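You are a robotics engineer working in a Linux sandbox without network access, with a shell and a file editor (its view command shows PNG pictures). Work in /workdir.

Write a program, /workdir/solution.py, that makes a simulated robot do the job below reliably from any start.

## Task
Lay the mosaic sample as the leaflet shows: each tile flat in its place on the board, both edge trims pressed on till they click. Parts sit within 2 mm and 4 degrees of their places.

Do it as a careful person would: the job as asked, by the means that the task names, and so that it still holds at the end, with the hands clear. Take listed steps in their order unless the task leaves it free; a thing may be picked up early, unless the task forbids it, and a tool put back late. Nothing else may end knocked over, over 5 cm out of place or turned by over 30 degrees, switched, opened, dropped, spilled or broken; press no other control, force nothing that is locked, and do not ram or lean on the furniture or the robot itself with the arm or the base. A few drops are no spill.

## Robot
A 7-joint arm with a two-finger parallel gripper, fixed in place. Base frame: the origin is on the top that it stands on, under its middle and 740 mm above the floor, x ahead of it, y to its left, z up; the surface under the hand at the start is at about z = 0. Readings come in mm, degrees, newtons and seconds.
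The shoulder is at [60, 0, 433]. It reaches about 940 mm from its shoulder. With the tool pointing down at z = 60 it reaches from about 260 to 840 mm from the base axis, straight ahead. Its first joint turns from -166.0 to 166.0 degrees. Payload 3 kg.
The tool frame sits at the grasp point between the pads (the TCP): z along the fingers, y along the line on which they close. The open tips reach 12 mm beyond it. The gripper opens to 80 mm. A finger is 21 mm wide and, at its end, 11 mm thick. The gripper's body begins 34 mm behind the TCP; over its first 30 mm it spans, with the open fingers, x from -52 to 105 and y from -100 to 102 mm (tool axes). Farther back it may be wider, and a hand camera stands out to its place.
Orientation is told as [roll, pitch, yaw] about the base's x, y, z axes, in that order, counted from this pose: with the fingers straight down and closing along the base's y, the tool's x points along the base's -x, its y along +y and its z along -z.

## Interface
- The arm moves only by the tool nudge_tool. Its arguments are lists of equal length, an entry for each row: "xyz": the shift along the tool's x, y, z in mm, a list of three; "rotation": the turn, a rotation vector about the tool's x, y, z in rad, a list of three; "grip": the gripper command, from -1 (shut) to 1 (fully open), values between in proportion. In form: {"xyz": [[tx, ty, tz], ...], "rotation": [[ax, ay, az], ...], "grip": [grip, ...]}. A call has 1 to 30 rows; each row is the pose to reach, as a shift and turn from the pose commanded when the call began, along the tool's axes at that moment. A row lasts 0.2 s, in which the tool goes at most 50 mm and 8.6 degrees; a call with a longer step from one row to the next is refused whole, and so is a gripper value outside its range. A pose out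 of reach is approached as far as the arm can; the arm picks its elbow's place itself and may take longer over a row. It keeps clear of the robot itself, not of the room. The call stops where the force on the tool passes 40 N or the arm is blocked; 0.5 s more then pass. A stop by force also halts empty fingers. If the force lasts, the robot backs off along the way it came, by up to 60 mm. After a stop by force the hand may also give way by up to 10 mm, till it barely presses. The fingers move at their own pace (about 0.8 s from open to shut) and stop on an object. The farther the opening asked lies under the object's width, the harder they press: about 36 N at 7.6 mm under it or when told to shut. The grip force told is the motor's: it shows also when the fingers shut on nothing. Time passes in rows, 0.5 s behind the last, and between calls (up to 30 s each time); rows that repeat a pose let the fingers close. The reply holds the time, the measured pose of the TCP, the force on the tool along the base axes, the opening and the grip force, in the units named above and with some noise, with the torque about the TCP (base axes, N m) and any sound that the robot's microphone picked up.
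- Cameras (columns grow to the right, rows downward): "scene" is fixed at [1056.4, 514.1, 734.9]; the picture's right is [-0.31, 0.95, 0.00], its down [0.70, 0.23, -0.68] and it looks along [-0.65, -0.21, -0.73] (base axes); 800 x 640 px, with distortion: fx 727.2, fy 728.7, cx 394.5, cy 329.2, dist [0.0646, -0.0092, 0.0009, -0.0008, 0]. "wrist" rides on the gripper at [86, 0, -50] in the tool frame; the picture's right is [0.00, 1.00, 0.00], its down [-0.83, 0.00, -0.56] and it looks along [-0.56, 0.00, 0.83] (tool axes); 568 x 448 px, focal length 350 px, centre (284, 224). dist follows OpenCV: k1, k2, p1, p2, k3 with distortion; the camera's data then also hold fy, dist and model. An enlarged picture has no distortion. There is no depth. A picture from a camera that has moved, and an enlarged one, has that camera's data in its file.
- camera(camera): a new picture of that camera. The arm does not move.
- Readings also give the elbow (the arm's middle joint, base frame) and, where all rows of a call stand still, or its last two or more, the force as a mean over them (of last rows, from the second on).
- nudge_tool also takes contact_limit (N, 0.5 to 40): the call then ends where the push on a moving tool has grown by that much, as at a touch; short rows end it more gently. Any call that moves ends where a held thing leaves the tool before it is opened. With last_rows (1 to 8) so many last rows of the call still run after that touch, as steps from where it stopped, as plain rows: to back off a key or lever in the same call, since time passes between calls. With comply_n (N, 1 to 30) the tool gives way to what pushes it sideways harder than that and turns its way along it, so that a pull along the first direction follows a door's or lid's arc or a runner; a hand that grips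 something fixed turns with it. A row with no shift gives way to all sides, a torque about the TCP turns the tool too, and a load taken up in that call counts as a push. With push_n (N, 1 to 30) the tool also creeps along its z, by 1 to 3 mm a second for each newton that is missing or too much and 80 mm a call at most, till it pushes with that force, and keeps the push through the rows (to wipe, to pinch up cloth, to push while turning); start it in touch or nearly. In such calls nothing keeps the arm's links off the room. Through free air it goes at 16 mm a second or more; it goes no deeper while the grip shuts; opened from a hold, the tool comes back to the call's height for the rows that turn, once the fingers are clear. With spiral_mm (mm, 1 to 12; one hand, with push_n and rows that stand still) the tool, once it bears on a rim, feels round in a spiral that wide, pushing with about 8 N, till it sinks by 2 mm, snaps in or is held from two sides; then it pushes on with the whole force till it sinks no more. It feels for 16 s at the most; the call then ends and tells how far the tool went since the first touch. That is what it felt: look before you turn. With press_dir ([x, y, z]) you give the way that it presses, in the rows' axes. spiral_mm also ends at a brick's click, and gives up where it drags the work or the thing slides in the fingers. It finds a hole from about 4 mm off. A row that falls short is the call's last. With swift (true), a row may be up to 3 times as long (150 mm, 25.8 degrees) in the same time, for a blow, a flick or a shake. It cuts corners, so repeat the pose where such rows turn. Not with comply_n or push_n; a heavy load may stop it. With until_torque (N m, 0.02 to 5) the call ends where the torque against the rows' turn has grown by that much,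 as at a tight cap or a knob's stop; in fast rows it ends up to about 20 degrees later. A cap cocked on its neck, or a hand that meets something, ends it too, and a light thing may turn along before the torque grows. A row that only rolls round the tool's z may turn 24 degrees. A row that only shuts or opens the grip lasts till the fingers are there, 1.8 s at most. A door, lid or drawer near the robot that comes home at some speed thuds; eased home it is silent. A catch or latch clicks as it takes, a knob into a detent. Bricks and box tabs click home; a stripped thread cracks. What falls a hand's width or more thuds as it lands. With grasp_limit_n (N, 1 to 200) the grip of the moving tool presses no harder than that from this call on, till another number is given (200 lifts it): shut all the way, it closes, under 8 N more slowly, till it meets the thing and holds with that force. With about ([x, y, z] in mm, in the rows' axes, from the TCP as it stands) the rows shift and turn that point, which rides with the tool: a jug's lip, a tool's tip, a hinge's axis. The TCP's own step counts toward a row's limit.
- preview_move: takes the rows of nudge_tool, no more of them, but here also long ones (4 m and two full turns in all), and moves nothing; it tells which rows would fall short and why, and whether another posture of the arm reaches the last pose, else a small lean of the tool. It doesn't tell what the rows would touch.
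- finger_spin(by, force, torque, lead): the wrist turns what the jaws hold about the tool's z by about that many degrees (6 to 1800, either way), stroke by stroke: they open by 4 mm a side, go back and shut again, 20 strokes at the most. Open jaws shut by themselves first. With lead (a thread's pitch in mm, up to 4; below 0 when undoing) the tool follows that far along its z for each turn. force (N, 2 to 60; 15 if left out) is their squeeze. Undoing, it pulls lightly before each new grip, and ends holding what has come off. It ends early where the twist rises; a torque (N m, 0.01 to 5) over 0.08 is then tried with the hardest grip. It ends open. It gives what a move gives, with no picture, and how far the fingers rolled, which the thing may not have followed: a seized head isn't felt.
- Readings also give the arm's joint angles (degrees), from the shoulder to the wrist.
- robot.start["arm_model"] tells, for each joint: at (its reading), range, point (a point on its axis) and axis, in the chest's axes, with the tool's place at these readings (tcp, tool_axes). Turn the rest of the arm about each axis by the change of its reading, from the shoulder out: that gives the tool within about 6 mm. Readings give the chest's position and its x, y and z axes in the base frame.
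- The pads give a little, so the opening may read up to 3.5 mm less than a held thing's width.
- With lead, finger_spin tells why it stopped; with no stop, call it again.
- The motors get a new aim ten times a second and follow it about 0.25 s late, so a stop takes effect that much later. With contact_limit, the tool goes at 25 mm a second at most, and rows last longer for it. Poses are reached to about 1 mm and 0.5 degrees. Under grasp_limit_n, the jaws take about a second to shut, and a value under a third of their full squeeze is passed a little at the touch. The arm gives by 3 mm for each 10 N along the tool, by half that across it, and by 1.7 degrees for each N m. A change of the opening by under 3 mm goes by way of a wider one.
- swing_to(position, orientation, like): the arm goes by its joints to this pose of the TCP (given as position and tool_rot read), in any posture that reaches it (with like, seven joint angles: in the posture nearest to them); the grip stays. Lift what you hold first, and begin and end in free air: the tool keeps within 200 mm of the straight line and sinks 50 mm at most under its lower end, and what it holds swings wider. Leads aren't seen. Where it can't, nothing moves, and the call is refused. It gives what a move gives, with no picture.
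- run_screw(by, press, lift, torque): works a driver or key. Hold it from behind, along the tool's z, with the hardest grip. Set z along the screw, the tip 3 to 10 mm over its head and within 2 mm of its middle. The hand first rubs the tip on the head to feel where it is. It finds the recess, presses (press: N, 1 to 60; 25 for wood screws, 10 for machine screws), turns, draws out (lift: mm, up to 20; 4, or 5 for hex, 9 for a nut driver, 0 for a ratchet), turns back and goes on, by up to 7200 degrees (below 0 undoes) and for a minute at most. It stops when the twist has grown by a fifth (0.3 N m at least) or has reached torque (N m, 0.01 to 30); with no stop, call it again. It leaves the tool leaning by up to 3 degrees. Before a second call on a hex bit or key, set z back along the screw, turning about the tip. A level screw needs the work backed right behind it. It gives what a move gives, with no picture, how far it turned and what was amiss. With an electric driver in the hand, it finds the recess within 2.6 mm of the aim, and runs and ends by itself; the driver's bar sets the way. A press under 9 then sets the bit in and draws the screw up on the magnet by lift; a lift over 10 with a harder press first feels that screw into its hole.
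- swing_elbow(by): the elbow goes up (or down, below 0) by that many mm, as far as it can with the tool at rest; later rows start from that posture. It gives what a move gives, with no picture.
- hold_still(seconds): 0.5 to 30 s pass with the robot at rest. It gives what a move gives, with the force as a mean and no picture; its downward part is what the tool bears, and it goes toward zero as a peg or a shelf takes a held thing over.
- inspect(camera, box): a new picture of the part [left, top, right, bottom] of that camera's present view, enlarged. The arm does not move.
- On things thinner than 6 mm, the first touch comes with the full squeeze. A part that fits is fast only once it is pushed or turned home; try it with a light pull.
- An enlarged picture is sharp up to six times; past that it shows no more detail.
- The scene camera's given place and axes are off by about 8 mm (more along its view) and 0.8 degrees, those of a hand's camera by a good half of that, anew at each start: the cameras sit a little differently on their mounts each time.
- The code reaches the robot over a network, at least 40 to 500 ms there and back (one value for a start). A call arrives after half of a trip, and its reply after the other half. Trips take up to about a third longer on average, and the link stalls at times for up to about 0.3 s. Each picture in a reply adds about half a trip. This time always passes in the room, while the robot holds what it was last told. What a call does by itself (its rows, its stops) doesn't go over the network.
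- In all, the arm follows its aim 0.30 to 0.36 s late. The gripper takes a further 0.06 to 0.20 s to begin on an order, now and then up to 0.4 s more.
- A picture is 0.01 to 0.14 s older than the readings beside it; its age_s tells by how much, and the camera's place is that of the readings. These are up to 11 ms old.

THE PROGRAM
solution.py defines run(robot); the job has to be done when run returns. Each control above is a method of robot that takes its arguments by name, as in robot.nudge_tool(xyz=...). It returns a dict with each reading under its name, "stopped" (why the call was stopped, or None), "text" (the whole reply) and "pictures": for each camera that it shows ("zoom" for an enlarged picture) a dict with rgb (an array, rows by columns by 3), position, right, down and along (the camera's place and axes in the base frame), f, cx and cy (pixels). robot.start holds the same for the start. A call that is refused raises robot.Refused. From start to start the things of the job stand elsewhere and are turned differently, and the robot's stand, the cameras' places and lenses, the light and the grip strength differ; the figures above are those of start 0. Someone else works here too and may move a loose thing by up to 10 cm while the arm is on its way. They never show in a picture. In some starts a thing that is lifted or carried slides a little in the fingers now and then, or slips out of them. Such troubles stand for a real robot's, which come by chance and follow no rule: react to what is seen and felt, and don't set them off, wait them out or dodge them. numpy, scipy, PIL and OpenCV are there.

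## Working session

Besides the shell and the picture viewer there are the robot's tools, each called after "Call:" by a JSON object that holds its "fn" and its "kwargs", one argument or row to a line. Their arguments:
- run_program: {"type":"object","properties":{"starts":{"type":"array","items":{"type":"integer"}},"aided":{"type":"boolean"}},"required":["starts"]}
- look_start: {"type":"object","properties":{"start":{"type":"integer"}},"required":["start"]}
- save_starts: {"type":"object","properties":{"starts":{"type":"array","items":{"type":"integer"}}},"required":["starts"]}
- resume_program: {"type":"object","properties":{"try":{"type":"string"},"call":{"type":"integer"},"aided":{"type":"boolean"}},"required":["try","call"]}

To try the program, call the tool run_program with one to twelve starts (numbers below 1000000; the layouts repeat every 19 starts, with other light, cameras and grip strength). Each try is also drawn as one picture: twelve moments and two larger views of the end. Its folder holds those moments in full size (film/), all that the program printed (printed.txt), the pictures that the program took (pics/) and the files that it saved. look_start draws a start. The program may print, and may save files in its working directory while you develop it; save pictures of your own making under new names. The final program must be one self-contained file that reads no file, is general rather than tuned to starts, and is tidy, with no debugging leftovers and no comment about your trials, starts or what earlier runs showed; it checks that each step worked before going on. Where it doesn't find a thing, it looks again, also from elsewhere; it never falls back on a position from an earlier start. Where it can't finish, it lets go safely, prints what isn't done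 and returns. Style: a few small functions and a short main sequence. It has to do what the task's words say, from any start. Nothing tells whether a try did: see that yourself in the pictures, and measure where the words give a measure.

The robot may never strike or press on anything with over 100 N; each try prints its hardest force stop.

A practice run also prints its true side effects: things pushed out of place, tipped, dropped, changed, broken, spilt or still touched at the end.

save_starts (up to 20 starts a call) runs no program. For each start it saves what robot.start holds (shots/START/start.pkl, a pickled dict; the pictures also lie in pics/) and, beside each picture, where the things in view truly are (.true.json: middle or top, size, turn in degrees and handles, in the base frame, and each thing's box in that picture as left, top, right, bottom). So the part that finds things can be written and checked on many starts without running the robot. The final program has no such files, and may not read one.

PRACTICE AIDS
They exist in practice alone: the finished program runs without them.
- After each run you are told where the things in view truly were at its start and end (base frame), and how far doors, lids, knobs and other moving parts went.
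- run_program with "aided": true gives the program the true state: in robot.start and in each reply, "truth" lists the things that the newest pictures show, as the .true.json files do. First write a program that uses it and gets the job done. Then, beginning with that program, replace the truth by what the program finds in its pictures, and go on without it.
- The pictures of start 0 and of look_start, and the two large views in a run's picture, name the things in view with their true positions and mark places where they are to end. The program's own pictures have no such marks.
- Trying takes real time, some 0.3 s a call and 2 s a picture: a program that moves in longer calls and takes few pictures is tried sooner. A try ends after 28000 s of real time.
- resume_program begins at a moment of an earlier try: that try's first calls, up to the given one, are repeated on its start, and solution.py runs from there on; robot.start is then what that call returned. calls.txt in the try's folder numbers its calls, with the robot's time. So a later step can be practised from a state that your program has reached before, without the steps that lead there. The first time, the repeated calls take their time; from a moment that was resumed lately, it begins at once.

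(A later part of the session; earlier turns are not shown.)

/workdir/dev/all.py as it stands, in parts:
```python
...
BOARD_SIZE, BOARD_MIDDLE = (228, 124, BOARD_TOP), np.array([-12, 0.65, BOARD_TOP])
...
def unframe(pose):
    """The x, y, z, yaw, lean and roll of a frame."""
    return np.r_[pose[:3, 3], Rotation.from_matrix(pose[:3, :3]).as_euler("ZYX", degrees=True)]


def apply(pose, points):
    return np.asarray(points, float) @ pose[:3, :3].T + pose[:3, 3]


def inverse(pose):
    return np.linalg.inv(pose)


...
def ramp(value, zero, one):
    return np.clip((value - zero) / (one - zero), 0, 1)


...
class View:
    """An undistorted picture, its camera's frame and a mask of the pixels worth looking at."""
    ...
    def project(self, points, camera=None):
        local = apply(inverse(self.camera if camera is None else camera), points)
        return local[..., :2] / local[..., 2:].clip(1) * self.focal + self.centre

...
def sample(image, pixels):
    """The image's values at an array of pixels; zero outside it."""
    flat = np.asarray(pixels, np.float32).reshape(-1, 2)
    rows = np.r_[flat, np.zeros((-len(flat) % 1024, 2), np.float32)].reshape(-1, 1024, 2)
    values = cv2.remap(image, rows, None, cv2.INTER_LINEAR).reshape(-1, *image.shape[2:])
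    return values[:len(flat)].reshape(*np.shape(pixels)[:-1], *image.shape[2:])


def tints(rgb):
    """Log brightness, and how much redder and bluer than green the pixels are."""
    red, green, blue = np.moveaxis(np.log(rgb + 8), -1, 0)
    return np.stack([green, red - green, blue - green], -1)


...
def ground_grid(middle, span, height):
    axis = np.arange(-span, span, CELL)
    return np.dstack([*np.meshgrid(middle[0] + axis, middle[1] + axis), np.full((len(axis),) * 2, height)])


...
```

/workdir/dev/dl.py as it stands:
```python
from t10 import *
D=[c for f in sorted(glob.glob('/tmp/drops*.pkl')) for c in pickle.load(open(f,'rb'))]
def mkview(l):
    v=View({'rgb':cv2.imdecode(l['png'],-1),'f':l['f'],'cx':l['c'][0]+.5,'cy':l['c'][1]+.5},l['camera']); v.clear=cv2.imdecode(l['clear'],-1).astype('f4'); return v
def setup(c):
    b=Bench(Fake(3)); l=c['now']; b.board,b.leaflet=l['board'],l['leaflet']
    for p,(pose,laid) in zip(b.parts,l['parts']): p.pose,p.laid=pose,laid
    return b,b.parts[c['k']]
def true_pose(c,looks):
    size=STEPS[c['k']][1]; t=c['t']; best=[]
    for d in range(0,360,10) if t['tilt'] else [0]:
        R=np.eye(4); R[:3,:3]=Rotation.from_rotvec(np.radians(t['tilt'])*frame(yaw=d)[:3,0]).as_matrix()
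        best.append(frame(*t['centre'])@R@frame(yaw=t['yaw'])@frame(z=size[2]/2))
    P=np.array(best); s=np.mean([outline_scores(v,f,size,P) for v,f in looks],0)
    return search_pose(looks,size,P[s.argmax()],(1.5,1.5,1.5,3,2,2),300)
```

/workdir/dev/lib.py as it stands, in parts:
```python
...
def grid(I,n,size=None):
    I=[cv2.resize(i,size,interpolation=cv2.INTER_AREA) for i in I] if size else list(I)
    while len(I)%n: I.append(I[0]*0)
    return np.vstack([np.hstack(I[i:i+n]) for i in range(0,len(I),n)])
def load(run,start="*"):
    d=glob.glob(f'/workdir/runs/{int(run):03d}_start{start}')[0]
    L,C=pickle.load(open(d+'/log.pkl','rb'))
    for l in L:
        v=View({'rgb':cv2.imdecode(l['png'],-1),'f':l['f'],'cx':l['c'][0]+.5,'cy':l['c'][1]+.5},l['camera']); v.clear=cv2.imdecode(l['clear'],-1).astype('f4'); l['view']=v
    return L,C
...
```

Call:
{"fn": "run_program", "kwargs": {
  "starts": [59,60,61,66,67,69,70,72],
  "aided": true
}}

```text
start 59: the program ran to its end; ended at 1546 s after 1016 calls; force stops 0; side effects: none; picture: runs/043_start59/film.png
truly, at the start (base frame, mm): sample board middle [563.0, -194.0, 11.0], turned 3.0 degrees; large mosaic tile middle [846.0, -112.0, 5.0], turned 118.0 degrees; long mosaic tile middle [532.0, 31.0, 5.0], turned -21.0 degrees; small mosaic tile middle [704.0, -290.0, 5.0], turned -2.0 degrees; long mosaic tile middle [413.0, -247.0, 5.0], turned 85.0 degrees; long mosaic tile middle [808.0, -258.0, 5.0], turned 90.0 degrees; large mosaic tile middle [351.0, -115.0, 5.0], turned 15.0 degrees; long mosaic tile middle [289.0, -150.0, 5.0], turned 84.0 degrees; small mosaic tile middle [339.0, -264.0, 5.0], turned -44.0 degrees; small mosaic tile middle [640.0, -79.0, 5.0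], turned -18.0 degrees; long mosaic tile middle [665.0, -7.0, 5.0], turned -58.0 degrees; edge trim middle [746.0, -150.0, 6.0], turned 76.0 degrees; edge trim middle [421.0, -36.0, 6.0], turned -15.0 degrees
truly, at the end (base frame, mm): sample board middle [563.0, -194.0, 11.0], turned 3.0 degrees; large mosaic tile middle [510.0, -185.0, 21.0], turned 94.0 degrees; long mosaic tile middle [512.0, -223.0, 21.0], turned -176.0 degrees; small mosaic tile middle [548.0, -169.0, 21.0], turned 94.0 degrees; long mosaic tile middle [550.0, -208.0, 21.0], turned 93.0 degrees; long mosaic tile middle [587.0, -167.0, 21.0], turned 3.0 degrees; large mosaic tile middle [589.0, -206.0, 21.0], turned 3.0 degrees; long mosaic tile middle [627.0, -178.0, 21.0], turned -87.0 degrees; small mosaic tile middle [628.0, -217.0, 21.0], turned 93.0 degrees; small mosaic tile middle [652.0, -163.0, 21.0], turned 94.0 degrees; long mosaic tile middle [654.0, -203.0, 21.0], turned -87.0 degrees; edge trim middle [572.0, -146.0, 22.0], turned 3.0 degrees; edge trim middle [578.0, -242.0, 22.0], turned -177.0 degrees; leaflet middle [495.0, 196.0, 133.0], turned 6.0 degrees
All tiles and both trims are laid.
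calls 1016 pics 138 real 904 cpu 73 mem 333

start 60: the program ran to its end; ended at 10941 s after 6696 calls; force stops 0; side effects: none; picture: runs/043_start60/film.png
truly, at the start (base frame, mm): sample board middle [476.0, 285.0, 11.0], turned 45.0 degrees; large mosaic tile middle [474.0, 528.0, 5.0], turned -2.0 degrees; long mosaic tile middle [389.0, 102.0, 5.0], turned -72.0 degrees; small mosaic tile middle [691.0, 468.0, 5.0], turned 25.0 degrees; long mosaic tile middle [246.0, 86.0, 5.0], turned -175.0 degrees; long mosaic tile middle [555.0, 463.0, 5.0], turned 109.0 degrees; large mosaic tile middle [331.0, 184.0, 5.0], turned 45.0 degrees; long mosaic tile middle [305.0, 14.0, 5.0], turned -172.0 degrees; small mosaic tile middle [196.0, 336.0, 5.0], turned 58.0 degrees; small mosaic tile middle [675.0, 519.0, 5.0], turned 108.0 degrees; long mosaic tile middle [596.0, 246.0, 5.0], turned 180.0 degrees; edge trim middle [381.0, 345.0, 6.0], turned 31.0 degrees; edge trim middle [346.0, 447.0, 6.0], turned 41.0 degrees
truly, at the end (base frame, mm): sample board middle [476.0, 285.0, 11.0], turned 45.0 degrees; large mosaic tile middle [430.0, 256.0, 21.0], turned 45.0 degrees; long mosaic tile middle [457.0, 229.0, 21.0], turned -135.0 degrees; small mosaic tile middle [448.0, 294.0, 21.0], turned -135.0 degrees; long mosaic tile middle [476.0, 266.0, 21.0], turned 135.0 degrees; long mosaic tile middle [476.0, 321.0, 21.0], turned 45.0 degrees; large mosaic tile middle [503.0, 293.0, 21.0], turned -135.0 degrees; long mosaic tile middle [513.0, 340.0, 21.0], turned -45.0 degrees; small mosaic tile middle [540.0, 311.0, 21.0], turned -135.0 degrees; small mosaic tile middle [522.0, 367.0, 21.0], turned -45.0 degrees; long mosaic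 tile middle [549.0, 340.0, 21.0], turned -45.0 degrees; edge trim middle [539.0, 244.0, 6.0], turned 45.0 degrees; edge trim middle [498.0, 118.0, 6.0], turned 36.0 degrees; leaflet middle [231.0, 581.0, 133.0], turned 47.0 degrees
TROUBLE the teal long tile could not be laid
TROUBLE the black small tile could not be laid
TROUBLE the gold edge trim could not be laid
TROUBLE the gold edge trim could not be laid
TROUBLE the black small tile could not be laid
TROUBLE the gold edge trim could not be laid
TROUBLE the gold edge trim could not be laid
TROUBLE the gold edge trim could not be laid
TROUBLE the gold edge trim is nowhere to be seen
Not laid: gold edge trim, gold edge trim
calls 6696 pics 1166 real 7162 cpu 790 mem 578

start 61: the program ran to its end; ended at 1517 s after 1004 calls; force stops 0; side effects: none; picture: runs/043_start61/film.png
truly, at the start (base frame, mm): sample board middle [518.0, -291.0, 11.0], turned -101.0 degrees; large mosaic tile middle [786.0, -361.0, 5.0], turned -7.0 degrees; long mosaic tile middle [104.0, -240.0, 5.0], turned 106.0 degrees; small mosaic tile middle [639.0, -165.0, 5.0], turned 90.0 degrees; long mosaic tile middle [301.0, -377.0, 5.0], turned 19.0 degrees; long mosaic tile middle [702.0, -239.0, 5.0], turned 29.0 degrees; large mosaic tile middle [350.0, -250.0, 5.0], turned -117.0 degrees; long mosaic tile middle [228.0, -215.0, 5.0], turned 4.0 degrees; small mosaic tile middle [175.0, -170.0, 5.0], turned 125.0 degrees; small mosaic tile middle [702.0, -178.0, 5.0], turned -33.0 degrees; long mosaic tile middle [778.0, -194.0, 5.0], turned 152.0 degrees; edge trim middle [630.0, -97.0, 6.0], turned -158.0 degrees; edge trim middle [430.0, -102.0, 6.0], turned -28.0 degrees
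truly, at the end (base frame, mm): sample board middle [518.0, -291.0, 11.0], turned -101.0 degrees; large mosaic tile middle [541.0, -242.0, 21.0], turned -11.0 degrees; long mosaic tile middle [503.0, -234.0, 21.0], turned 79.0 degrees; small mosaic tile middle [546.0, -283.0, 21.0], turned 79.0 degrees; long mosaic tile middle [509.0, -275.0, 21.0], turned -11.0 degrees; long mosaic tile middle [539.0, -321.0, 21.0], turned -101.0 degrees; large mosaic tile middle [501.0, -314.0, 21.0], turned 79.0 degrees; long mosaic tile middle [519.0, -357.0, 21.0], turned 168.0 degrees; small mosaic tile middle [481.0, -350.0, 21.0], turned -101.0 degrees; small mosaic tile middle [527.0, -385.0, 21.0], turned 169.0 degrees; long mosaic tile middle [489.0, -378.0, 21.0], turned 169.0 degrees; edge trim middle [563.0, -312.0, 22.0], turned 79.0 degrees; edge trim middle [469.0, -294.0, 22.0], turned -101.0 degrees; leaflet middle [462.0, 83.0, 133.0], turned -2.0 degrees
All tiles and both trims are laid.
calls 1004 pics 120 real 934 cpu 58 mem 301

start 66: the program ran to its end; ended at 9394 s after 5284 calls; force stops 0; side effects: ms tile6 broken; picture: runs/043_start66/film.png
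truly, at the start (base frame, mm): sample board middle [466.0, 287.0, 11.0], turned 43.0 degrees; large mosaic tile middle [540.0, 451.0, 5.0], turned -100.0 degrees; long mosaic tile middle [487.0, 149.0, 5.0], turned 58.0 degrees; small mosaic tile middle [695.0, 524.0, 5.0], turned 29.0 degrees; long mosaic tile middle [341.0, 136.0, 5.0], turned 77.0 degrees; long mosaic tile middle [637.0, 431.0, 5.0], turned -48.0 degrees; large mosaic tile middle [270.0, 186.0, 5.0], turned 136.0 degrees; long mosaic tile middle [350.0, 44.0, 5.0], turned 129.0 degrees; small mosaic tile middle [260.0, 257.0, 5.0], turned -56.0 degrees; small mosaic tile middle [701.0, 430.0, 5.0], turned -37.0 degrees; long mosaic tile middle [496.0, 614.0, 5.0], turned 15.0 degrees; edge trim middle [398.0, 365.0, 6.0], turned 48.0 degrees; edge trim middle [352.0, 407.0, 6.0], turned 30.0 degrees; leaflet middle [150.0, 464.0, 133.0], turned 53.0 degrees
truly, at the end (base frame, mm): sample board middle [468.0, 289.0, 11.0], turned 43.0 degrees; large mosaic tile middle [420.0, 262.0, 21.0], turned 133.0 degrees; long mosaic tile middle [447.0, 234.0, 21.0], turned 43.0 degrees; small mosaic tile middle [440.0, 298.0, 21.0], turned 43.0 degrees; long mosaic tile middle [466.0, 270.0, 21.0], turned -47.0 degrees; long mosaic tile middle [468.0, 325.0, 21.0], turned -136.0 degrees; large mosaic tile middle [495.0, 296.0, 21.0], turned 43.0 degrees; small mosaic tile middle [533.0, 314.0, 21.0], turned -47.0 degrees; small mosaic tile middle [516.0, 370.0, 21.0], turned -47.0 degrees; long mosaic tile middle [506.0, 342.0, 21.0], turned -47.0 degrees; edge trim middle [444.0, 332.0, 22.0], turned 43.0 degrees; edge trim middle [510.0, 262.0, 22.0], turned 43.0 degrees; leaflet middle [150.0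, 464.0, 133.0], turned 53.0 degrees
TROUBLE the black long tile could not be laid
TROUBLE the blue long tile is nowhere to be seen
TROUBLE the teal long tile could not be laid
TROUBLE the black small tile could not be laid
TROUBLE the blue long tile is nowhere to be seen
TROUBLE the blue long tile could not be laid
Not laid: blue long tile
calls 5284 pics 1310 real 7101 cpu 1750 mem 795

start 67: the program ran to its end; ended at 1362 s after 909 calls; force stops 0; side effects: none; picture: runs/043_start67/film.png
truly, at the start (base frame, mm): sample board middle [405.0, 427.0, 11.0], turned 45.0 degrees; large mosaic tile middle [322.0, 539.0, 5.0], turned -45.0 degrees; long mosaic tile middle [237.0, 449.0, 5.0], turned -145.0 degrees; small mosaic tile middle [264.0, 569.0, 5.0], turned 85.0 degrees; long mosaic tile middle [195.0, 238.0, 5.0], turned 71.0 degrees; long mosaic tile middle [582.0, 621.0, 5.0], turned 65.0 degrees; large mosaic tile middle [128.0, 447.0, 5.0], turned -124.0 degrees; long mosaic tile middle [276.0, 287.0, 5.0], turned 95.0 degrees; small mosaic tile middle [365.0, 240.0, 5.0], turned -144.0 degrees; small mosaic tile middle [495.0, 651.0, 5.0], turned -104.0 degrees; long mosaic tile middle [626.0, 553.0, 5.0], turned -153.0 degrees; edge trim middle [535.0, 523.0, 6.0], turned 142.0 degrees; edge trim middle [376.0, 663.0, 6.0], turned 69.0 degrees
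truly, at the end (base frame, mm): sample board middle [405.0, 427.0, 11.0], turned 45.0 degrees; large mosaic tile middle [358.0, 398.0, 21.0], turned -45.0 degrees; long mosaic tile middle [386.0, 371.0, 21.0], turned -135.0 degrees; small mosaic tile middle [377.0, 435.0, 21.0], turned 45.0 degrees; long mosaic tile middle [404.0, 408.0, 21.0], turned -45.0 degrees; long mosaic tile middle [404.0, 463.0, 21.0], turned -135.0 degrees; large mosaic tile middle [432.0, 435.0, 21.0], turned -135.0 degrees; long mosaic tile middle [441.0, 481.0, 21.0], turned 135.0 degrees; small mosaic tile middle [469.0, 454.0, 21.0], turned -46.0 degrees; small mosaic tile middle [450.0, 508.0, 21.0], turned -135.0 degrees; long mosaic tile middle [478.0, 482.0, 21.0], turned 135.0 degrees; edge trim middle [447.0, 401.0, 22.0], turned -135.0 degrees; edge trim middle [380.0, 469.0, 22.0], turned 45.0 degrees; leaflet middle [211.0, 750.0, 133.0], turned 42.0 degrees
All tiles and both trims are laid.
calls 909 pics 108 real 814 cpu 49 mem 276

start 69: the program ran to its end; ended at 1663 s after 1072 calls; force stops 1, the hardest at 40 N; side effects: none; picture: runs/043_start69/film.png
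truly, at the start (base frame, mm): sample board middle [453.0, -279.0, 11.0], turned -10.0 degrees; large mosaic tile middle [636.0, -260.0, 5.0], turned 30.0 degrees; long mosaic tile middle [270.0, -285.0, 5.0], turned -174.0 degrees; small mosaic tile middle [484.0, -73.0, 5.0], turned 98.0 degrees; long mosaic tile middle [90.0, -328.0, 5.0], turned 175.0 degrees; long mosaic tile middle [684.0, -355.0, 5.0], turned -14.0 degrees; large mosaic tile middle [428.0, -90.0, 5.0], turned -95.0 degrees; long mosaic tile middle [250.0, -189.0, 5.0], turned 128.0 degrees; small mosaic tile middle [252.0, -386.0, 5.0], turned 136.0 degrees; small mosaic tile middle [562.0, -393.0, 5.0], turned 108.0 degrees; long mosaic tile middle [838.0, -300.0, 5.0], turned 125.0 degrees; edge trim middle [440.0, -168.0, 6.0], turned 3.0 degrees; edge trim middle [660.0, -113.0, 6.0], turned 5.0 degrees; leaflet middle [504.0, 77.0, 133.0], turned 5.0 degrees
truly, at the end (base frame, mm): sample board middle [453.0, -279.0, 11.0], turned -10.0 degrees; large mosaic tile middle [404.0, -257.0, 21.0], turned 80.0 degrees; long mosaic tile middle [396.0, -295.0, 21.0], turned 170.0 degrees; small mosaic tile middle [444.0, -250.0, 21.0], turned 80.0 degrees; long mosaic tile middle [437.0, -289.0, 21.0], turned 79.0 degrees; long mosaic tile middle [483.0, -257.0, 21.0], turned -10.0 degrees; large mosaic tile middle [476.0, -296.0, 21.0], turned 170.0 degrees; long mosaic tile middle [519.0, -278.0, 21.0], turned 80.0 degrees; small mosaic tile middle [511.0, -316.0, 21.0], turned 80.0 degrees; small mosaic tile middle [546.0, -269.0, 21.0], turned 80.0 degrees; long mosaic tile middle [539.0, -308.0, 21.0], turned 80.0 degrees; edge trim middle [474.0, -234.0, 22.0], turned -10.0 degrees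; edge trim middle [456.0, -328.0, 22.0], turned -10.0 degrees; leaflet middle [504.0, 77.0, 133.0], turned 5.0 degrees
All tiles and both trims are laid.
calls 1072 pics 160 real 986 cpu 85 mem 340

start 70: the program ran to its end; ended at 1400 s after 952 calls; force stops 0; side effects: none; picture: runs/043_start70/film.png
truly, at the start (base frame, mm): sample board middle [367.0, 313.0, 11.0], turned -1.0 degrees; large mosaic tile middle [159.0, 302.0, 5.0], turned 134.0 degrees; long mosaic tile middle [749.0, 359.0, 5.0], turned 81.0 degrees; small mosaic tile middle [75.0, 356.0, 5.0], turned 12.0 degrees; long mosaic tile middle [552.0, 320.0, 5.0], turned 13.0 degrees; long mosaic tile middle [53.0, 276.0, 5.0], turned -74.0 degrees; large mosaic tile middle [730.0, 232.0, 5.0], turned 167.0 degrees; long mosaic tile middle [553.0, 246.0, 5.0], turned 156.0 degrees; small mosaic tile middle [575.0, 103.0, 5.0], turned -93.0 degrees; small mosaic tile middle [209.0, 376.0, 5.0], turned -81.0 degrees; long mosaic tile middle [259.0, 204.0, 5.0], turned 42.0 degrees; edge trim middle [430.0, 179.0, 6.0], turned -9.0 degrees; edge trim middle [381.0, 104.0, 6.0], turned 175.0 degrees; leaflet middle [390.0, -43.0, 133.0], turned 176.0 degrees
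truly, at the end (base frame, mm): sample board middle [367.0, 313.0, 11.0], turned -1.0 degrees; large mosaic tile middle [315.0, 327.0, 21.0], turned 88.0 degrees; long mosaic tile middle [314.0, 289.0, 21.0], turned 179.0 degrees; small mosaic tile middle [353.0, 340.0, 21.0], turned -1.0 degrees; long mosaic tile middle [352.0, 300.0, 21.0], turned -91.0 degrees; long mosaic tile middle [392.0, 339.0, 21.0], turned -1.0 degrees; large mosaic tile middle [392.0, 300.0, 21.0], turned 89.0 degrees; long mosaic tile middle [432.0, 325.0, 21.0], turned -92.0 degrees; small mosaic tile middle [431.0, 286.0, 21.0], turned -1.0 degrees; small mosaic tile middle [458.0, 337.0, 21.0], turned -91.0 degrees; long mosaic tile middle [456.0, 298.0, 21.0], turned -91.0 degrees; edge trim middle [378.0, 265.0, 22.0], turned -2.0 degrees; edge trim middle [380.0, 361.0, 22.0], turned 178.0 degrees; leaflet middle [390.0, -43.0, 133.0], turned 176.0 degrees
All tiles and both trims are laid.
calls 952 pics 125 real 845 cpu 55 mem 334

start 72: the program ran to its end; ended at 1336 s after 844 calls; force stops 0; side effects: none; picture: runs/043_start72/film.png
truly, at the start (base frame, mm): sample board middle [449.0, 294.0, 11.0], turned -177.0 degrees; large mosaic tile middle [205.0, 276.0, 5.0], turned 51.0 degrees; long mosaic tile middle [663.0, 382.0, 5.0], turned -129.0 degrees; small mosaic tile middle [279.0, 86.0, 5.0], turned 22.0 degrees; long mosaic tile middle [607.0, 248.0, 5.0], turned 103.0 degrees; long mosaic tile middle [233.0, 154.0, 5.0], turned -140.0 degrees; large mosaic tile middle [711.0, 197.0, 5.0], turned -163.0 degrees; long mosaic tile middle [375.0, 127.0, 5.0], turned -132.0 degrees; small mosaic tile middle [606.0, 326.0, 5.0],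 turned 168.0 degrees; small mosaic tile middle [56.0, 382.0, 5.0], turned -13.0 degrees; long mosaic tile middle [559.0, 175.0, 5.0], turned -125.0 degrees; edge trim middle [222.0, 397.0, 6.0], turned -178.0 degrees; edge trim middle [456.0, 51.0, 6.0], turned 176.0 degrees; leaflet middle [389.0, -89.0, 133.0], turned -178.0 degrees
truly, at the end (base frame, mm): sample board middle [449.0, 294.0, 11.0], turned -177.0 degrees; large mosaic tile middle [502.0, 284.0, 21.0], turned -177.0 degrees; long mosaic tile middle [500.0, 323.0, 21.0], turned -177.0 degrees; small mosaic tile middle [464.0, 269.0, 21.0], turned -87.0 degrees; long mosaic tile middle [462.0, 308.0, 21.0], turned -87.0 degrees; long mosaic tile middle [425.0, 267.0, 21.0], turned -177.0 degrees; large mosaic tile middle [423.0, 306.0, 21.0], turned -87.0 degrees; long mosaic tile middle [385.0, 277.0, 21.0], turned -87.0 degrees; small mosaic tile middle [383.0, 317.0, 21.0], turned -177.0 degrees; small mosaic tile middle [360.0, 263.0, 21.0], turned 93.0 degrees; long mosaic tile middle [358.0, 303.0, 21.0], turned -87.0 degrees; edge trim middle [434.0, 341.0, 22.0], turned -177.0 degrees; edge trim middle [439.0, 246.0, 22.0], turned -177.0 degrees; leaflet middle [389.0, -89.0, 133.0], turned -178.0 degrees
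All tiles and both trims are laid.
calls 844 pics 91 real 770 cpu 30 mem 274
```

```bash
cd /workdir/runs; grep -c FORCED 043_*/trace.txt; cut -c1-190 043_start60/trace.txt | grep -v "noted\|preview" | head -120
```

```text
043_start59/trace.txt:6
043_start60/trace.txt:7
043_start61/trace.txt:7
043_start66/trace.txt:5
043_start67/trace.txt:5
043_start69/trace.txt:9
043_start70/trace.txt:5
043_start72/trace.txt:3
   2     2 find_fixtures  -> None  
  30    37 measure_board  1 -> True ([ 0.91 -0.46  0.43  0.82  1.87  0.81  0.32 -0.22  0.13] 1.00 8 3) 
  33    44 measure_leaflet  -> True  
  37    51 correct_scene_camera  -> None ([ 1.8  -5.45  3.91  0.03  0.12  0.33] (True True)) 
  41    57 ===== 0 white long tile [388.7 103.7  10.  108.    0.    0. ]
  44    62 sight  white long tile -> True (1.00 True [ 0.6  -0.37 -1.03] [389.5 101.8  10.  108.2   0.    0. ]) 
  52    74  measure_hold  -> True (0.55 0.47) 
  53    75 pick  white long tile G[389.5 101.8  15.5 -71.8   0. ] o37 -> True  
  57    86   board_in_place  -> True ([0.02 0.2  0.14] [0.05 0.07 0.06] 1.00) 
  72   108  press_home  white long tile -> True (0.00) 
  77   114 ===== 1 blue large tile [474.2 528.2  10.    0.    0.    0. ]
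  80   117 sight  blue large tile -> True (1.00 True [-0.25 -0.59  0.59] [474.1 527.6  10.   -1.7   0.    0. ]) 
  88   129  measure_hold  -> True (0.89 0.46) 
  89   131 pick  blue large tile G[474.1 527.6  15.5 178.3   0. ] o63 -> True  
  92   134   board_in_place  -> True ([0.11 0.03 0.28] [0.07 0.07 0.08] 0.94) 
 107   158  press_home  blue large tile -> True (0.10) 
 112   163 ===== 2 teal long tile [247.7  90.2  10.    3.    0.    0. ]
 119   174 sight  teal long tile -> True (1.00 True [ 0.12 -0.79  0.4 ] [246.6  85.3  10.    5.    0.    0. ]) 
 126   186  measure_hold  -> True (0.27 0.63) 
 127   187 pick  teal long tile G[246.6  85.3  15.5 185.    0. ] o37 -> True  
 135   203    FORCED DROP teal long tile [-26.18 -14.16  68.7  -90.04]
 135   203   go  [475.59 265.35  58.   134.74   0.  ] -> False  
 138   207  change_on_board  teal long tile -> [423.2 210.2  28.  141.    0.    0. ] 0.53 
 148   224  fit_freely  teal long tile [423.2 210.2  28.  141.    0.    0. ] -> ([419.1 223.5  30.3 134.3   0.5  72.9] 0.43)  
 148   224 find_dropped  teal long tile -> None (err [-41.33  -8.89   7.79] true on board [-64.79 -26.09  21.  ]) [4.0]
 154   241  shove  teal long tile <generator object tippings at 0x7f7b773b3740> -> True  
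 154   241 free_up  teal long tile -> None  
 157   244  change_on_board  teal long tile -> [424.7 210.2  28.  135.    0.    0. ] 0.55 
 167   262  fit_freely  teal long tile [424.7 210.2  28.  135.    0.    0. ] -> ([419.8 222.9  30.  134.4   0.3  73.3] 0.43)  [4.5]
 167   262 find_dropped  teal long tile -> None (err [-40.57  -9.41   7.53] true on board [-64.79 -26.09  21.  ]) [4.7]
 173   279  shove  teal long tile <generator object tippings at 0x7f7b773b3600> -> True  
 173   279 free_up  teal long tile -> None  
 176   282  change_on_board  teal long tile -> [424.7 211.7  28.  138.    0.    0. ] 0.55 
 186   300  fit_freely  teal long tile [424.7 211.7  28.  138.    0.    0. ] -> ([419.3 223.5  30.  134.3   0.9  73.8] 0.43)  
 186   300 find_dropped  teal long tile -> None (err [-41.14  -8.91   7.61] true on board [-64.79 -26.09  21.  ]) [4.1]
 192   316  shove  teal long tile <generator object tippings at 0x7f7b773b3600> -> True  
 192   316 free_up  teal long tile -> None  
 195   319  change_on_board  teal long tile -> [424.7 211.7  28.  138.    0.    0. ] 0.55 
 205   337  fit_freely  teal long tile [424.7 211.7  28.  138.    0.    0. ] -> ([414.6 228.5  30.4 134.2   0.2  73.9] 0.42)  
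 205   337 find_dropped  teal long tile -> None (err [-45.89  -3.86   8.01] true on board [-64.79 -26.09  21.  ]) 
 211   353  shove  teal long tile <generator object tippings at 0x7f7b773b3740> -> True  
 211   353 free_up  teal long tile -> None  
 214   356  change_on_board  teal long tile -> [424.7 210.2  28.  138.    0.    0. ] 0.55 
 224   374  fit_freely  teal long tile [424.7 210.2  28.  138.    0.    0. ] -> ([419.4 223.3  30.2 134.4   0.6  73.2] 0.42)  
 224   374 find_dropped  teal long tile -> None (err [-41.    -9.02   7.79] true on board [-64.79 -26.09  21.  ]) [4.1]
 230   390  shove  teal long tile <generator object tippings at 0x7f7b773b3740> -> True  
 230   390 free_up  teal long tile -> None  
 233   393  change_on_board  teal long tile -> [423.2 210.2  28.  141.    0.    0. ] 0.54 
 243   410  fit_freely  teal long tile [423.2 210.2  28.  141.    0.    0. ] -> ([419.1 223.4  30.2 134.2   0.3  72.8] 0.42)  
 243   410 find_dropped  teal long tile -> None (err [-41.3   -8.89   7.69] true on board [-64.79 -26.09  21.  ]) 
 249   427  shove  teal long tile <generator object tippings at 0x7f7b773b3740> -> True  
 249   427 free_up  teal long tile -> None  
 252   430  change_on_board  teal long tile -> [424.7 210.2  28.  138.    0.    0. ] 0.55 
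 262   447  fit_freely  teal long tile [424.7 210.2  28.  138.    0.    0. ] -> ([419.2 223.4  29.9 134.1   1.3  72.8] 0.43)  
 262   447 find_dropped  teal long tile -> None (err [-41.18  -8.91   7.44] true on board [-64.79 -26.09  21.  ]) 
 268   464  shove  teal long tile <generator object tippings at 0x7f7b773b3740> -> True  
 268   464 free_up  teal long tile -> None  
 271   467  change_on_board  teal long tile -> [423.2 211.7  28.  141.    0.    0. ] 0.55 
 281   484  fit_freely  teal long tile [423.2 211.7  28.  141.    0.    0. ] -> ([419.1 223.6  30.1 134.3   0.5  73.3] 0.43)  [4.1]
 281   484 find_dropped  teal long tile -> None (err [-41.35  -8.77   7.68] true on board [-64.79 -26.09  21.  ]) [4.2]
 287   501  shove  teal long tile <generator object tippings at 0x7f7b773b3740> -> True  
 287   501 free_up  teal long tile -> None  
 290   504  change_on_board  teal long tile -> [424.7 210.2  28.  141.    0.    0. ] 0.54 
 300   521  fit_freely  teal long tile [424.7 210.2  28.  141.    0.    0. ] -> ([419.2 223.5  30.2 134.5   0.1  73.2] 0.43)  
 300   521 find_dropped  teal long tile -> None (err [-41.22  -8.82   7.76] true on board [-64.79 -26.09  21.  ]) [4.1]
 306   538  shove  teal long tile <generator object tippings at 0x7f7b773b3740> -> True  
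 306   538 free_up  teal long tile -> None  
 309   541  change_on_board  teal long tile -> [424.7 208.7  28.  141.    0.    0. ] 0.55 
 319   558  fit_freely  teal long tile [424.7 208.7  28.  141.    0.    0. ] -> ([414.5 227.8  30.6 134.5  -1.   72.9] 0.42)  
 319   558 find_dropped  teal long tile -> None (err [-45.97  -4.49   8.13] true on board [-64.79 -26.09  21.  ]) 
 325   574  shove  teal long tile <generator object tippings at 0x7f7b773b3740> -> True  
 325   574 free_up  teal long tile -> None  
 328   578  change_on_board  teal long tile -> [423.2 210.2  28.  138.    0.    0. ] 0.55 
 338   595  fit_freely  teal long tile [423.2 210.2  28.  138.    0.    0. ] -> ([396.9 207.8  27.4 134.6   1.7  79.8] 0.43)  
 338   595 find_dropped  teal long tile -> None (err [-63.63 -24.7    5.57] true on board [-64.79 -26.09  21.  ]) 
 344   611  shove  teal long tile <generator object tippings at 0x7f7b773b3740> -> True  
 344   611 free_up  teal long tile -> None  
 347   614  change_on_board  teal long tile -> [423.2 211.7  28.  138.    0.    0. ] 0.55 
 357   632  fit_freely  teal long tile [423.2 211.7  28.  138.    0.    0. ] -> ([414.6 228.3  30.5 134.4  -1.   73.3] 0.42)  
 357   632 find_dropped  teal long tile -> None (err [-45.83  -4.07   8.04] true on board [-64.79 -26.09  21.  ]) 
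 363   648  shove  teal long tile <generator object tippings at 0x7f7b773b3740> -> True  
 363   648 free_up  teal long tile -> None  
 366   651  change_on_board  teal long tile -> [423.2 211.7  28.  144.    0.    0. ] 0.55 
 376   668  fit_freely  teal long tile [423.2 211.7  28.  144.    0.    0. ] -> ([418.9 223.8  30.6 134.3   0.2  73.4] 0.44)  
 376   668 find_dropped  teal long tile -> None (err [-41.48  -8.54   8.19] true on board [-64.79 -26.09  21.  ]) 
 382   684  shove  teal long tile <generator object tippings at 0x7f7b773b3740> -> True  
 382   684 free_up  teal long tile -> None  
 382   684 TROUBLE the teal long tile could not be laid
 382   684 ===== 3 black small tile [690.2 466.7  10.   30.    0.    0. ]
 386   694 sight  black small tile -> True (1.00 True [-1.3  -0.52 -0.62] [690.7 467.9  10.   24.1   0.    0. ]) 
 393   714 pick  black small tile G[690.7 467.9  16.4 204.1  12. ] o37.0 -> False  
 398   722 set_down  -> None  
 401   724 sight  black small tile -> True (1.00 True [-1.3  -0.43 -0.42] [632.2 408.   10.   23.1   0.    0. ]) 
 409   738  measure_hold  -> True (0.35 0.38) 
 410   740 pick  black small tile G[632.2 408.   15.5 203.1   0. ] o37 -> True  
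 414   748    FORCED DROP black small tile [-24.92  25.8   53.5   -0.14]
 414   748   go  [447.88 293.29  58.   224.74   0.  ] -> False  
 417   751  change_on_board  black small tile -> [433.7 201.2  28.   36.    0.    0. ] 0.62 
 427   768  fit_freely  black small tile [433.7 201.2  28.   36.    0.    0. ] -> ([417.8 212.1  27.2 -44.8   0.5 107.4] 0.53)  
 427   768 find_dropped  black small tile -> None (err [-16.87 -74.5    0.68] true on board [-35.35  30.62  28.  ]) 
 433   785  shove  black small tile <generator object tippings at 0x7f7b773b3740> -> True  
 433   785 free_up  black small tile -> None  
 436   788  change_on_board  black small tile -> [433.7 202.7  28.   36.    0.    0. ] 0.58 
 446   805  fit_freely  black small tile [433.7 202.7  28.   36.    0.    0. ] -> ([421.8 208.2  26.8 -46.6  -4.5 106.9] 0.53)  
 446   805 find_dropped  black small tile -> None (err [-12.82 -78.38   0.26] true on board [-35.35  30.62  28.  ]) 
 452   821  shove  black small tile <generator object tippings at 0x7f7b773b3740> -> True  
 452   821 free_up  black small tile -> None  
 455   824  change_on_board  black small tile -> [432.2 202.7  28.   36.    0.    0. ] 0.51 
 465   841  fit_freely  black small tile [432.2 202.7  28.   36.    0.    0. ] -> ([421.1 208.7  27.1 -45.6  -0.6 107.6] 0.53)  
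 465   841 find_dropped  black small tile -> None (err [-13.48 -77.93   0.57] true on board [-35.35  30.62  28.  ]) 
 471   857  shove  black small tile <generator object tippings at 0x7f7b773b3740> -> True  
 471   857 free_up  black small tile -> None  
 474   860  change_on_board  black small tile -> [433.7 202.7  28.   36.    0.    0. ] 0.57 
 484   877  fit_freely  black small tile [433.7 202.7  28.   36.    0.    0. ] -> ([418.3 211.7  27.2 -44.6   2.5 107.2] 0.53)  
 484   877 find_dropped  black small tile -> None (err [-16.3  -74.94   0.64] true on board [-35.35  30.62  28.  ]) 
 490   894  shove  black small tile <generator object tippings at 0x7f7b773b3740> -> True  
 490   894 free_up  black small tile -> None  
 493   897  change_on_board  black small tile -> [433.7 204.2  28.   36.    0.    0. ] 0.62 
 503   914  fit_freely  black small tile [433.7 204.2  28.   36.    0.    0. ] -> ([417.6 212.3  27.1 -45.   -0.  106.8] 0.53)  
 503   914 find_dropped  black small tile -> None (err [-17.04 -74.27   0.6 ] true on board [-35.35  30.62  28.  ]) 
```

```bash
cd /workdir/dev; cat show.py; python3 - <<'E'
import pickle
L,C=pickle.load(open('/workdir/runs/043_start60/log.pkl','rb'))
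print([(l['n'],l['tag'][-20:]) for l in L if 100<l['n']<160])
E
python3 show.py 43 60 112 138 141 144
```

```text
from lib import *
import sys
L,C=load(sys.argv[1],sys.argv[2]); sel=[int(a) for a in sys.argv[3:] if a.isdigit()]
if not sel: print([(l['n'],l['tag'].split('/')[-1][:9]) for l in L]); sys.exit()
I=[draw(l,'raw' not in sys.argv) for l in L if l['n'] in sel]
cv2.imwrite('../v/a.png',grid(I,3 if len(I)>4 else min(len(I),2),(568,448) if len(I)>1 else None))
[(112, 'keep_record'), (119, 'sight'), (126, 'pick/measure_hold'), (138, 'pped/change_on_board'), (141, 'd_dropped/fit_freely'), (145, 'd_dropped/fit_freely'), (148, 'd_dropped/fit_freely'), (157, 'pped/change_on_board')]bash: 15357 Killed                     python3 show.py 43 60 112 138 141 144
```

View /workdir/v/a.png

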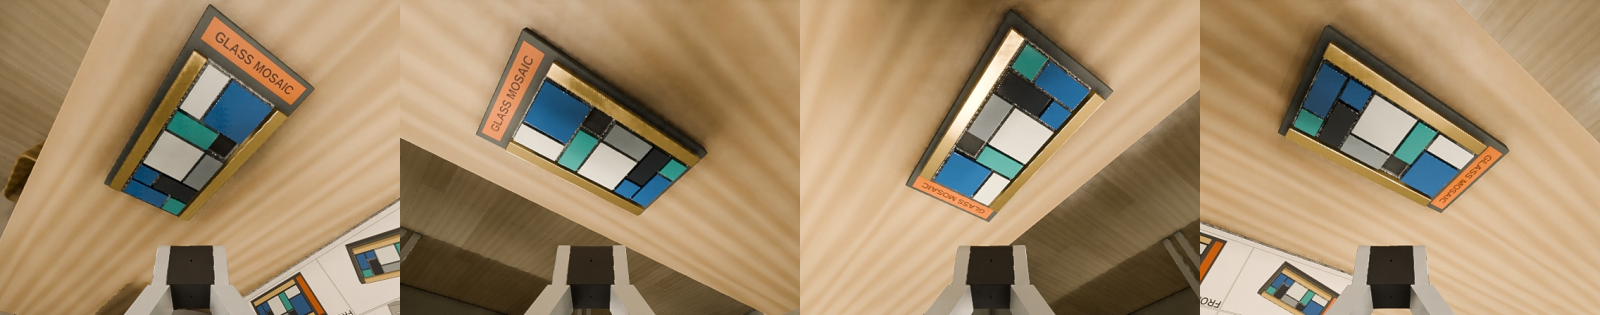

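```bash
cd /workdir/dev; grep -n "def load" -A14 lib.py; grep -n "def draw" -A22 lib.py
```

```text
24:def load(run,start="*"):
25-    d=glob.glob(f'/workdir/runs/{int(run):03d}_start{start}')[0]
26-    L,C=pickle.load(open(d+'/log.pkl','rb'))
27-    for l in L:
28-        v=View({'rgb':cv2.imdecode(l['png'],-1),'f':l['f'],'cx':l['c'][0]+.5,'cy':l['c'][1]+.5},l['camera']); v.clear=cv2.imdecode(l['clear'],-1).astype('f4'); l['view']=v
29-    return L,C
30-def wire(im,v,pose,size,col,camera=None):
31-    lo,hi=bounds(size)
32-    for z in (hi[2],):
33-        cv2.polylines(im,[(v.project(apply(pose,rectangle(lo,hi,z)),camera)*16).clip(-1e6,1e6).astype(np.int32)],True,col,1,cv2.LINE_AA,4)
34-def draw(l,mask=True):
35-    v=l['view']; im=bgr(v)
36-    if mask: im[v.clear==0]=im[v.clear==0]*.6+(40,0,40)
37-    for size,pose,tint,score in l['sightings']:
38-        wire(im,v,pose,size,(0,0,255)); u=v.project(pose[:3,3]); cv2.putText(im,'%.2f'%score,(int(u[0])+8,int(u[1])-8),0,.45,(0,0,255),1)
34:def draw(l,mask=True):
35-    v=l['view']; im=bgr(v)
36-    if mask: im[v.clear==0]=im[v.clear==0]*.6+(40,0,40)
37-    for size,pose,tint,score in l['sightings']:
38-        wire(im,v,pose,size,(0,0,255)); u=v.project(pose[:3,3]); cv2.putText(im,'%.2f'%score,(int(u[0])+8,int(u[1])-8),0,.45,(0,0,255),1)
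39-    cv2.putText(im,f"{l['n']} {l['tag']}",(5,18),0,.55,(255,255,0),2); return im
```

```bash
cd /workdir/dev; python3 - <<'E'
s=open('lib.py').read()
s=s.replace('def load(run,start="*"):','def load(run,start="*",only=None):').replace("    for l in L:\n        v=View({'rgb':cv2.imdecode(l['png']","    for l in L:\n        if only is not None and l['n'] not in only: continue\n        v=View({'rgb':cv2.imdecode(l['png']")
open('lib.py','w').write(s)
s=open('show.py').read()
s=s.replace("L,C=load(sys.argv[1],sys.argv[2]); sel=[int(a) for a in sys.argv[3:] if a.isdigit()]","sel=[int(a) for a in sys.argv[3:] if a.isdigit()]; L,C=load(sys.argv[1],sys.argv[2],sel)")
open('show.py','w').write(s)
E
python3 show.py 43 60 112 138 141 145
```

```text
(no output)
```

View /workdir/v/a.png

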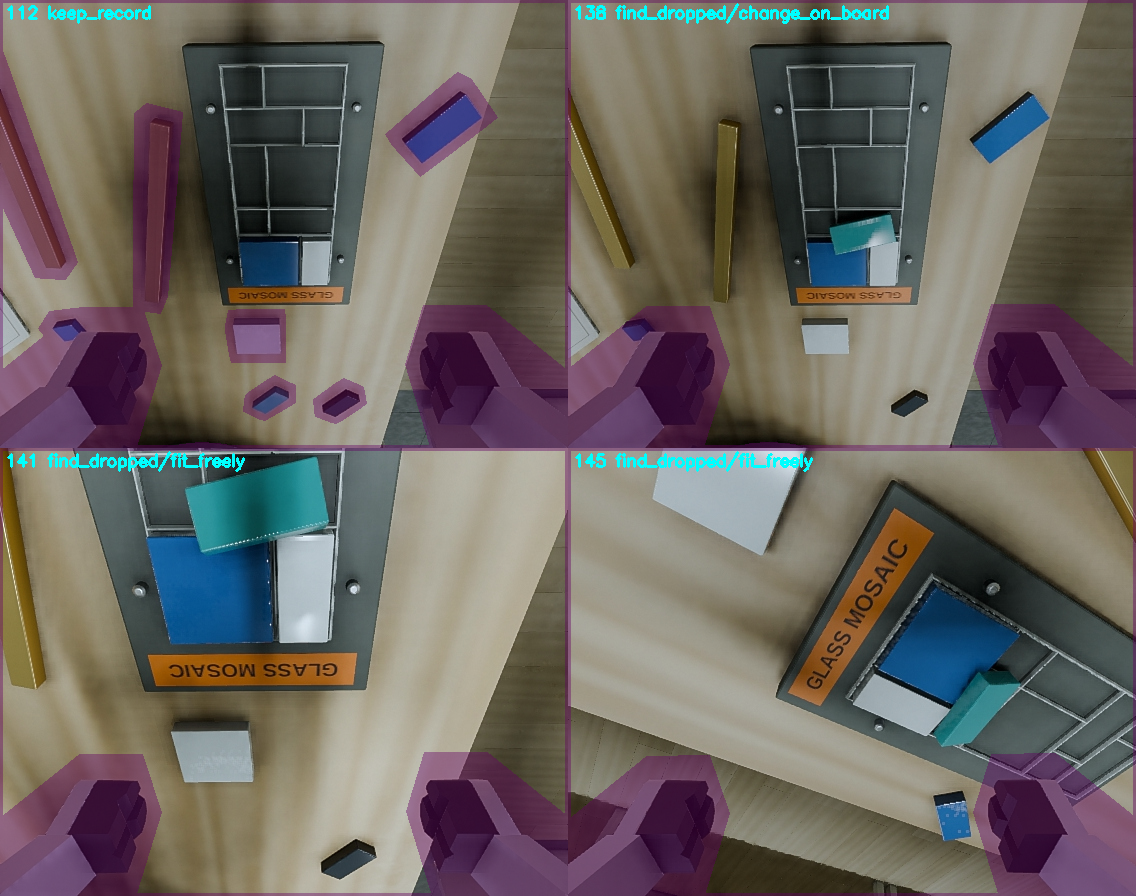

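```bash
cd /workdir/dev; cat > d7.py <<'E'
from dl import *
import sys
def cmap(before,now,middle):
    ground = ground_grid(middle, 210, 28.0)
    clear = np.all([sample(view.clear, view.project(ground)) > 0.99 for view in (before, now)], 0)
    old, new = (cv2.GaussianBlur(sample(tints(view.rgb), view.project(ground)), (0, 0), 0.8) for view in (before, now))
    print(np.median((new - old)[clear], 0), unframe(inverse(before.camera)@now.camera).round(2))
    change = np.linalg.norm(new - old - np.median((new - old)[clear], 0), axis=2)
    return [sample(v.rgb,v.project(ground))[...,::-1].astype('u1') for v in (before,now)]+[np.dstack([(ramp(change,0.08,0.25)*clear*255).astype('u1')]*3),np.dstack([(ramp(change,0,1)*clear*255).astype('u1')]*3)]
L,C=pickle.load(open('/workdir/runs/043_start60/log.pkl','rb'))
A={l['n']:l for l in L}
I=[]
for a,b in ((112,138),(112,157)):
    I+=cmap(mkview(A[a]),mkview(A[b]),apply(A[b]['board'],BOARD_MIDDLE))
cv2.imwrite('../v/a.png',grid(I,4,(400,400)))
E
python3 d7.py
```

```text
[-0.04 -0.    0.  ] [ 1.4  -0.2  -0.49 -0.   -0.29  0.02]
[ 0.09 -0.    0.01] [ 1.56  2.42 -2.82  0.1  -0.22  0.07]
```

View /workdir/v/a.png

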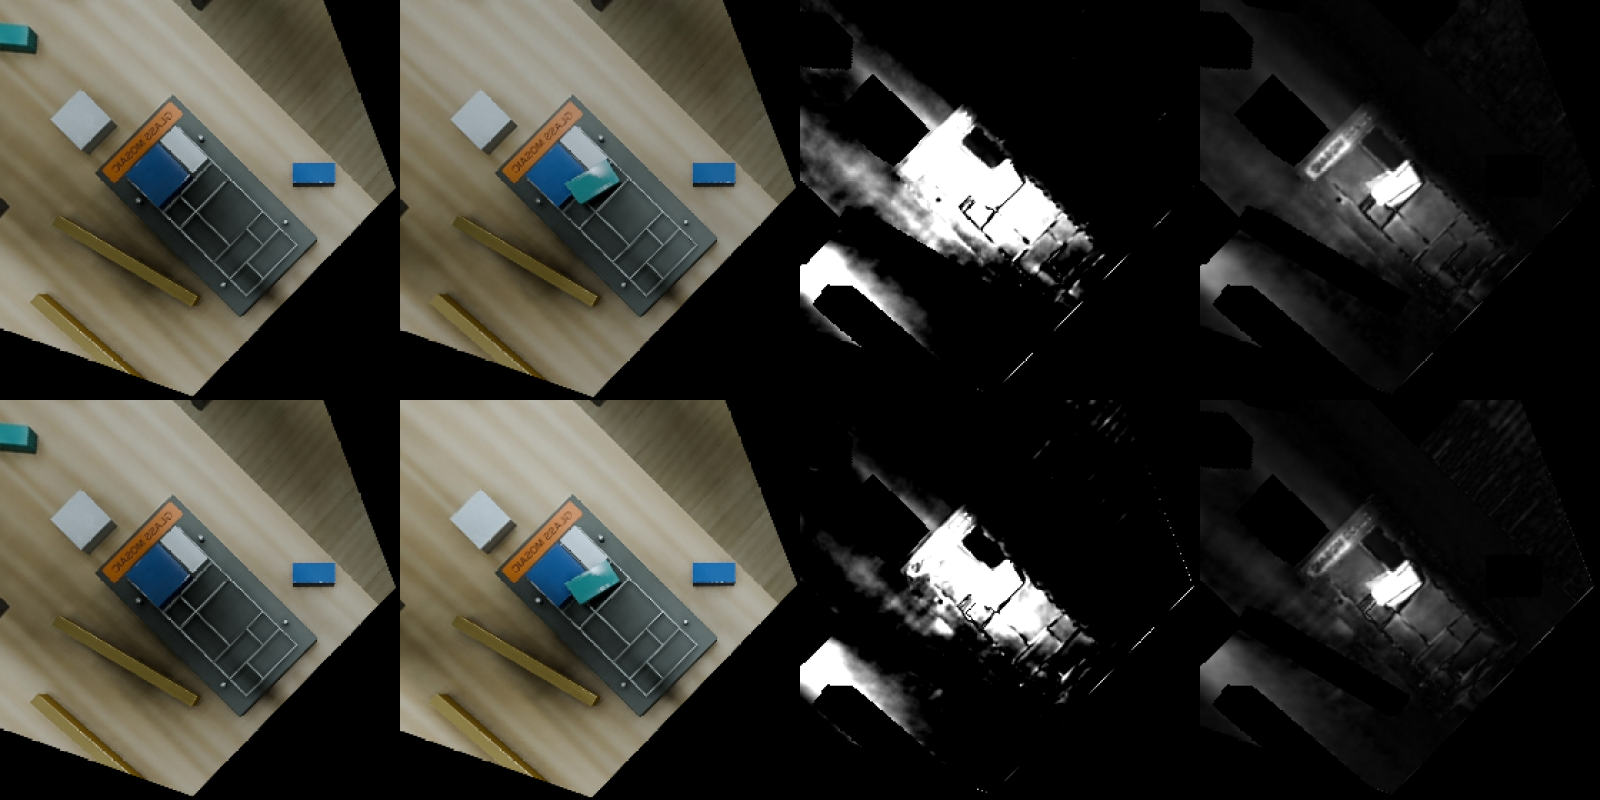

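```bash
cd /workdir/runs; grep -n "=====\|TROUBLE\|FORCED\|heard\|STOP" 043_start66/trace.txt | cut -c1-170 | head -70
```

```text
6:  45    63 ===== 0 white long tile [488.5 152.2  10.   57.    0.    0. ]
10:  68    96    FORCED DROP white long tile [-83.58 -88.59  52.2   65.59]
22: 128   194 ===== 1 blue large tile [536.5 450.7  10.   81.    0.    0. ]
26: 145   226    FORCED DROP blue large tile [-22.74  23.44  53.3  153.19]
38: 220   341 ===== 2 teal long tile [347.5 138.7  10.   78.    0.    0. ]
44: 270   412 ===== 3 black small tile [689.5 525.7  10.   30.    0.    0. ]
47: 283   436  STOP set_down the force on the tool changed by as much (574.30 464.20 19.00) (-0.10 -1.10 0.40) 22.00
54: 343   520 ===== 4 white large tile [271.  185.2  10.   45.    0.    0. ]
60: 393   596 ===== 5 grey long tile [638.5 430.5  10.  135.    0.    0. ]
66: 448   670 ===== 6 blue small tile [260.5 255.7  10.   36.    0.    0. ]
72: 487   722 ===== 7 black long tile [358.   48.7  10.  132.    0.    0. ]
76: 512   761    heard crash place/carry/go (463.10 206.00 91.10)
77: 513   766    FORCED DROP black long tile [-69.52 -55.44  85.5   93.99]
311:1405  2468 TROUBLE the black long tile could not be laid
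312:1405  2468 ===== 8 blue long tile [491.5 612.7  10.   15.    0.    0. ]
430:1832  3169 TROUBLE the blue long tile is nowhere to be seen
431:1832  3169 ===== 9 teal small tile [697.2 432.6  10.   51.    0.    0. ]
438:1864  3221    FORCED DROP teal small tile [156.18 -25.44  52.5  -16.78]
450:1933  3324 ===== 10 gold edge trim [352.3 405.6  11.   30.6   0.    0. ]
457:1979  3393 ===== 11 gold edge trim [398.5 364.5  11.   48.7   0.    0. ]
462:2001  3420   STOP place/thread_on the force on the tool changed by as much (455.70 341.50 39.60) (0.90 0.50 0.30) 13.50
478:2140  3632 ===== 2 teal long tile [466.9 269.1  26.  133.4   0.    0. ]
508:2263  3823  STOP place the force on the tool changed by as much (467.90 267.20 41.90) (-1.00 -0.70 1.00) 22.60
518:2347  3951    FORCED DROP teal long tile [-26.61 -12.16  53.6  -90.18]
532:2416  4080  STOP place the force on the tool changed by as much (466.90 269.40 41.30) (0.00 -1.00 0.80) 22.00
563:2584  4336  STOP place the force on the tool changed by as much (466.50 268.50 41.00) (-0.20 -0.50 0.70) 22.50
569:2655  4438  STOP set_down the force on the tool changed by as much (526.40 186.40 15.60) (0.40 1.00 -0.10) 22.40
575:2676  4467  STOP place the force on the tool changed by as much (466.20 270.70 41.80) (0.10 -1.10 0.50) 22.20
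609:2846  4824 TROUBLE the teal long tile could not be laid
610:2846  4824 ===== 3 black small tile [440.2 297.4  26.   43.4   0.    0. ]
688:3178  5472 TROUBLE the black small tile could not be laid
689:3178  5472 ===== 7 black long tile [505.8 341.5  26.  133.4   0.    0. ]
693:3197  5510  STOP pick the force on the tool changed by as much (443.30 227.90 49.80) (0.10 -0.30 0.10) 64.60
731:3375  5832 ===== 8 blue long tile [542.5 340.5  26.  133.4   0.    0. ]
939:4052  7073 TROUBLE the blue long tile is nowhere to be seen
953:4161  7245 ===== 8 blue long tile [542.5 340.5  26.  133.4   0.    0. ]
1081:4627  8164  STOP pick the force on the tool changed by as much (456.10 228.60 40.60) (-0.20 0.50 0.50) 65.70
1232:5165  9173 TROUBLE the blue long tile could not be laid
```

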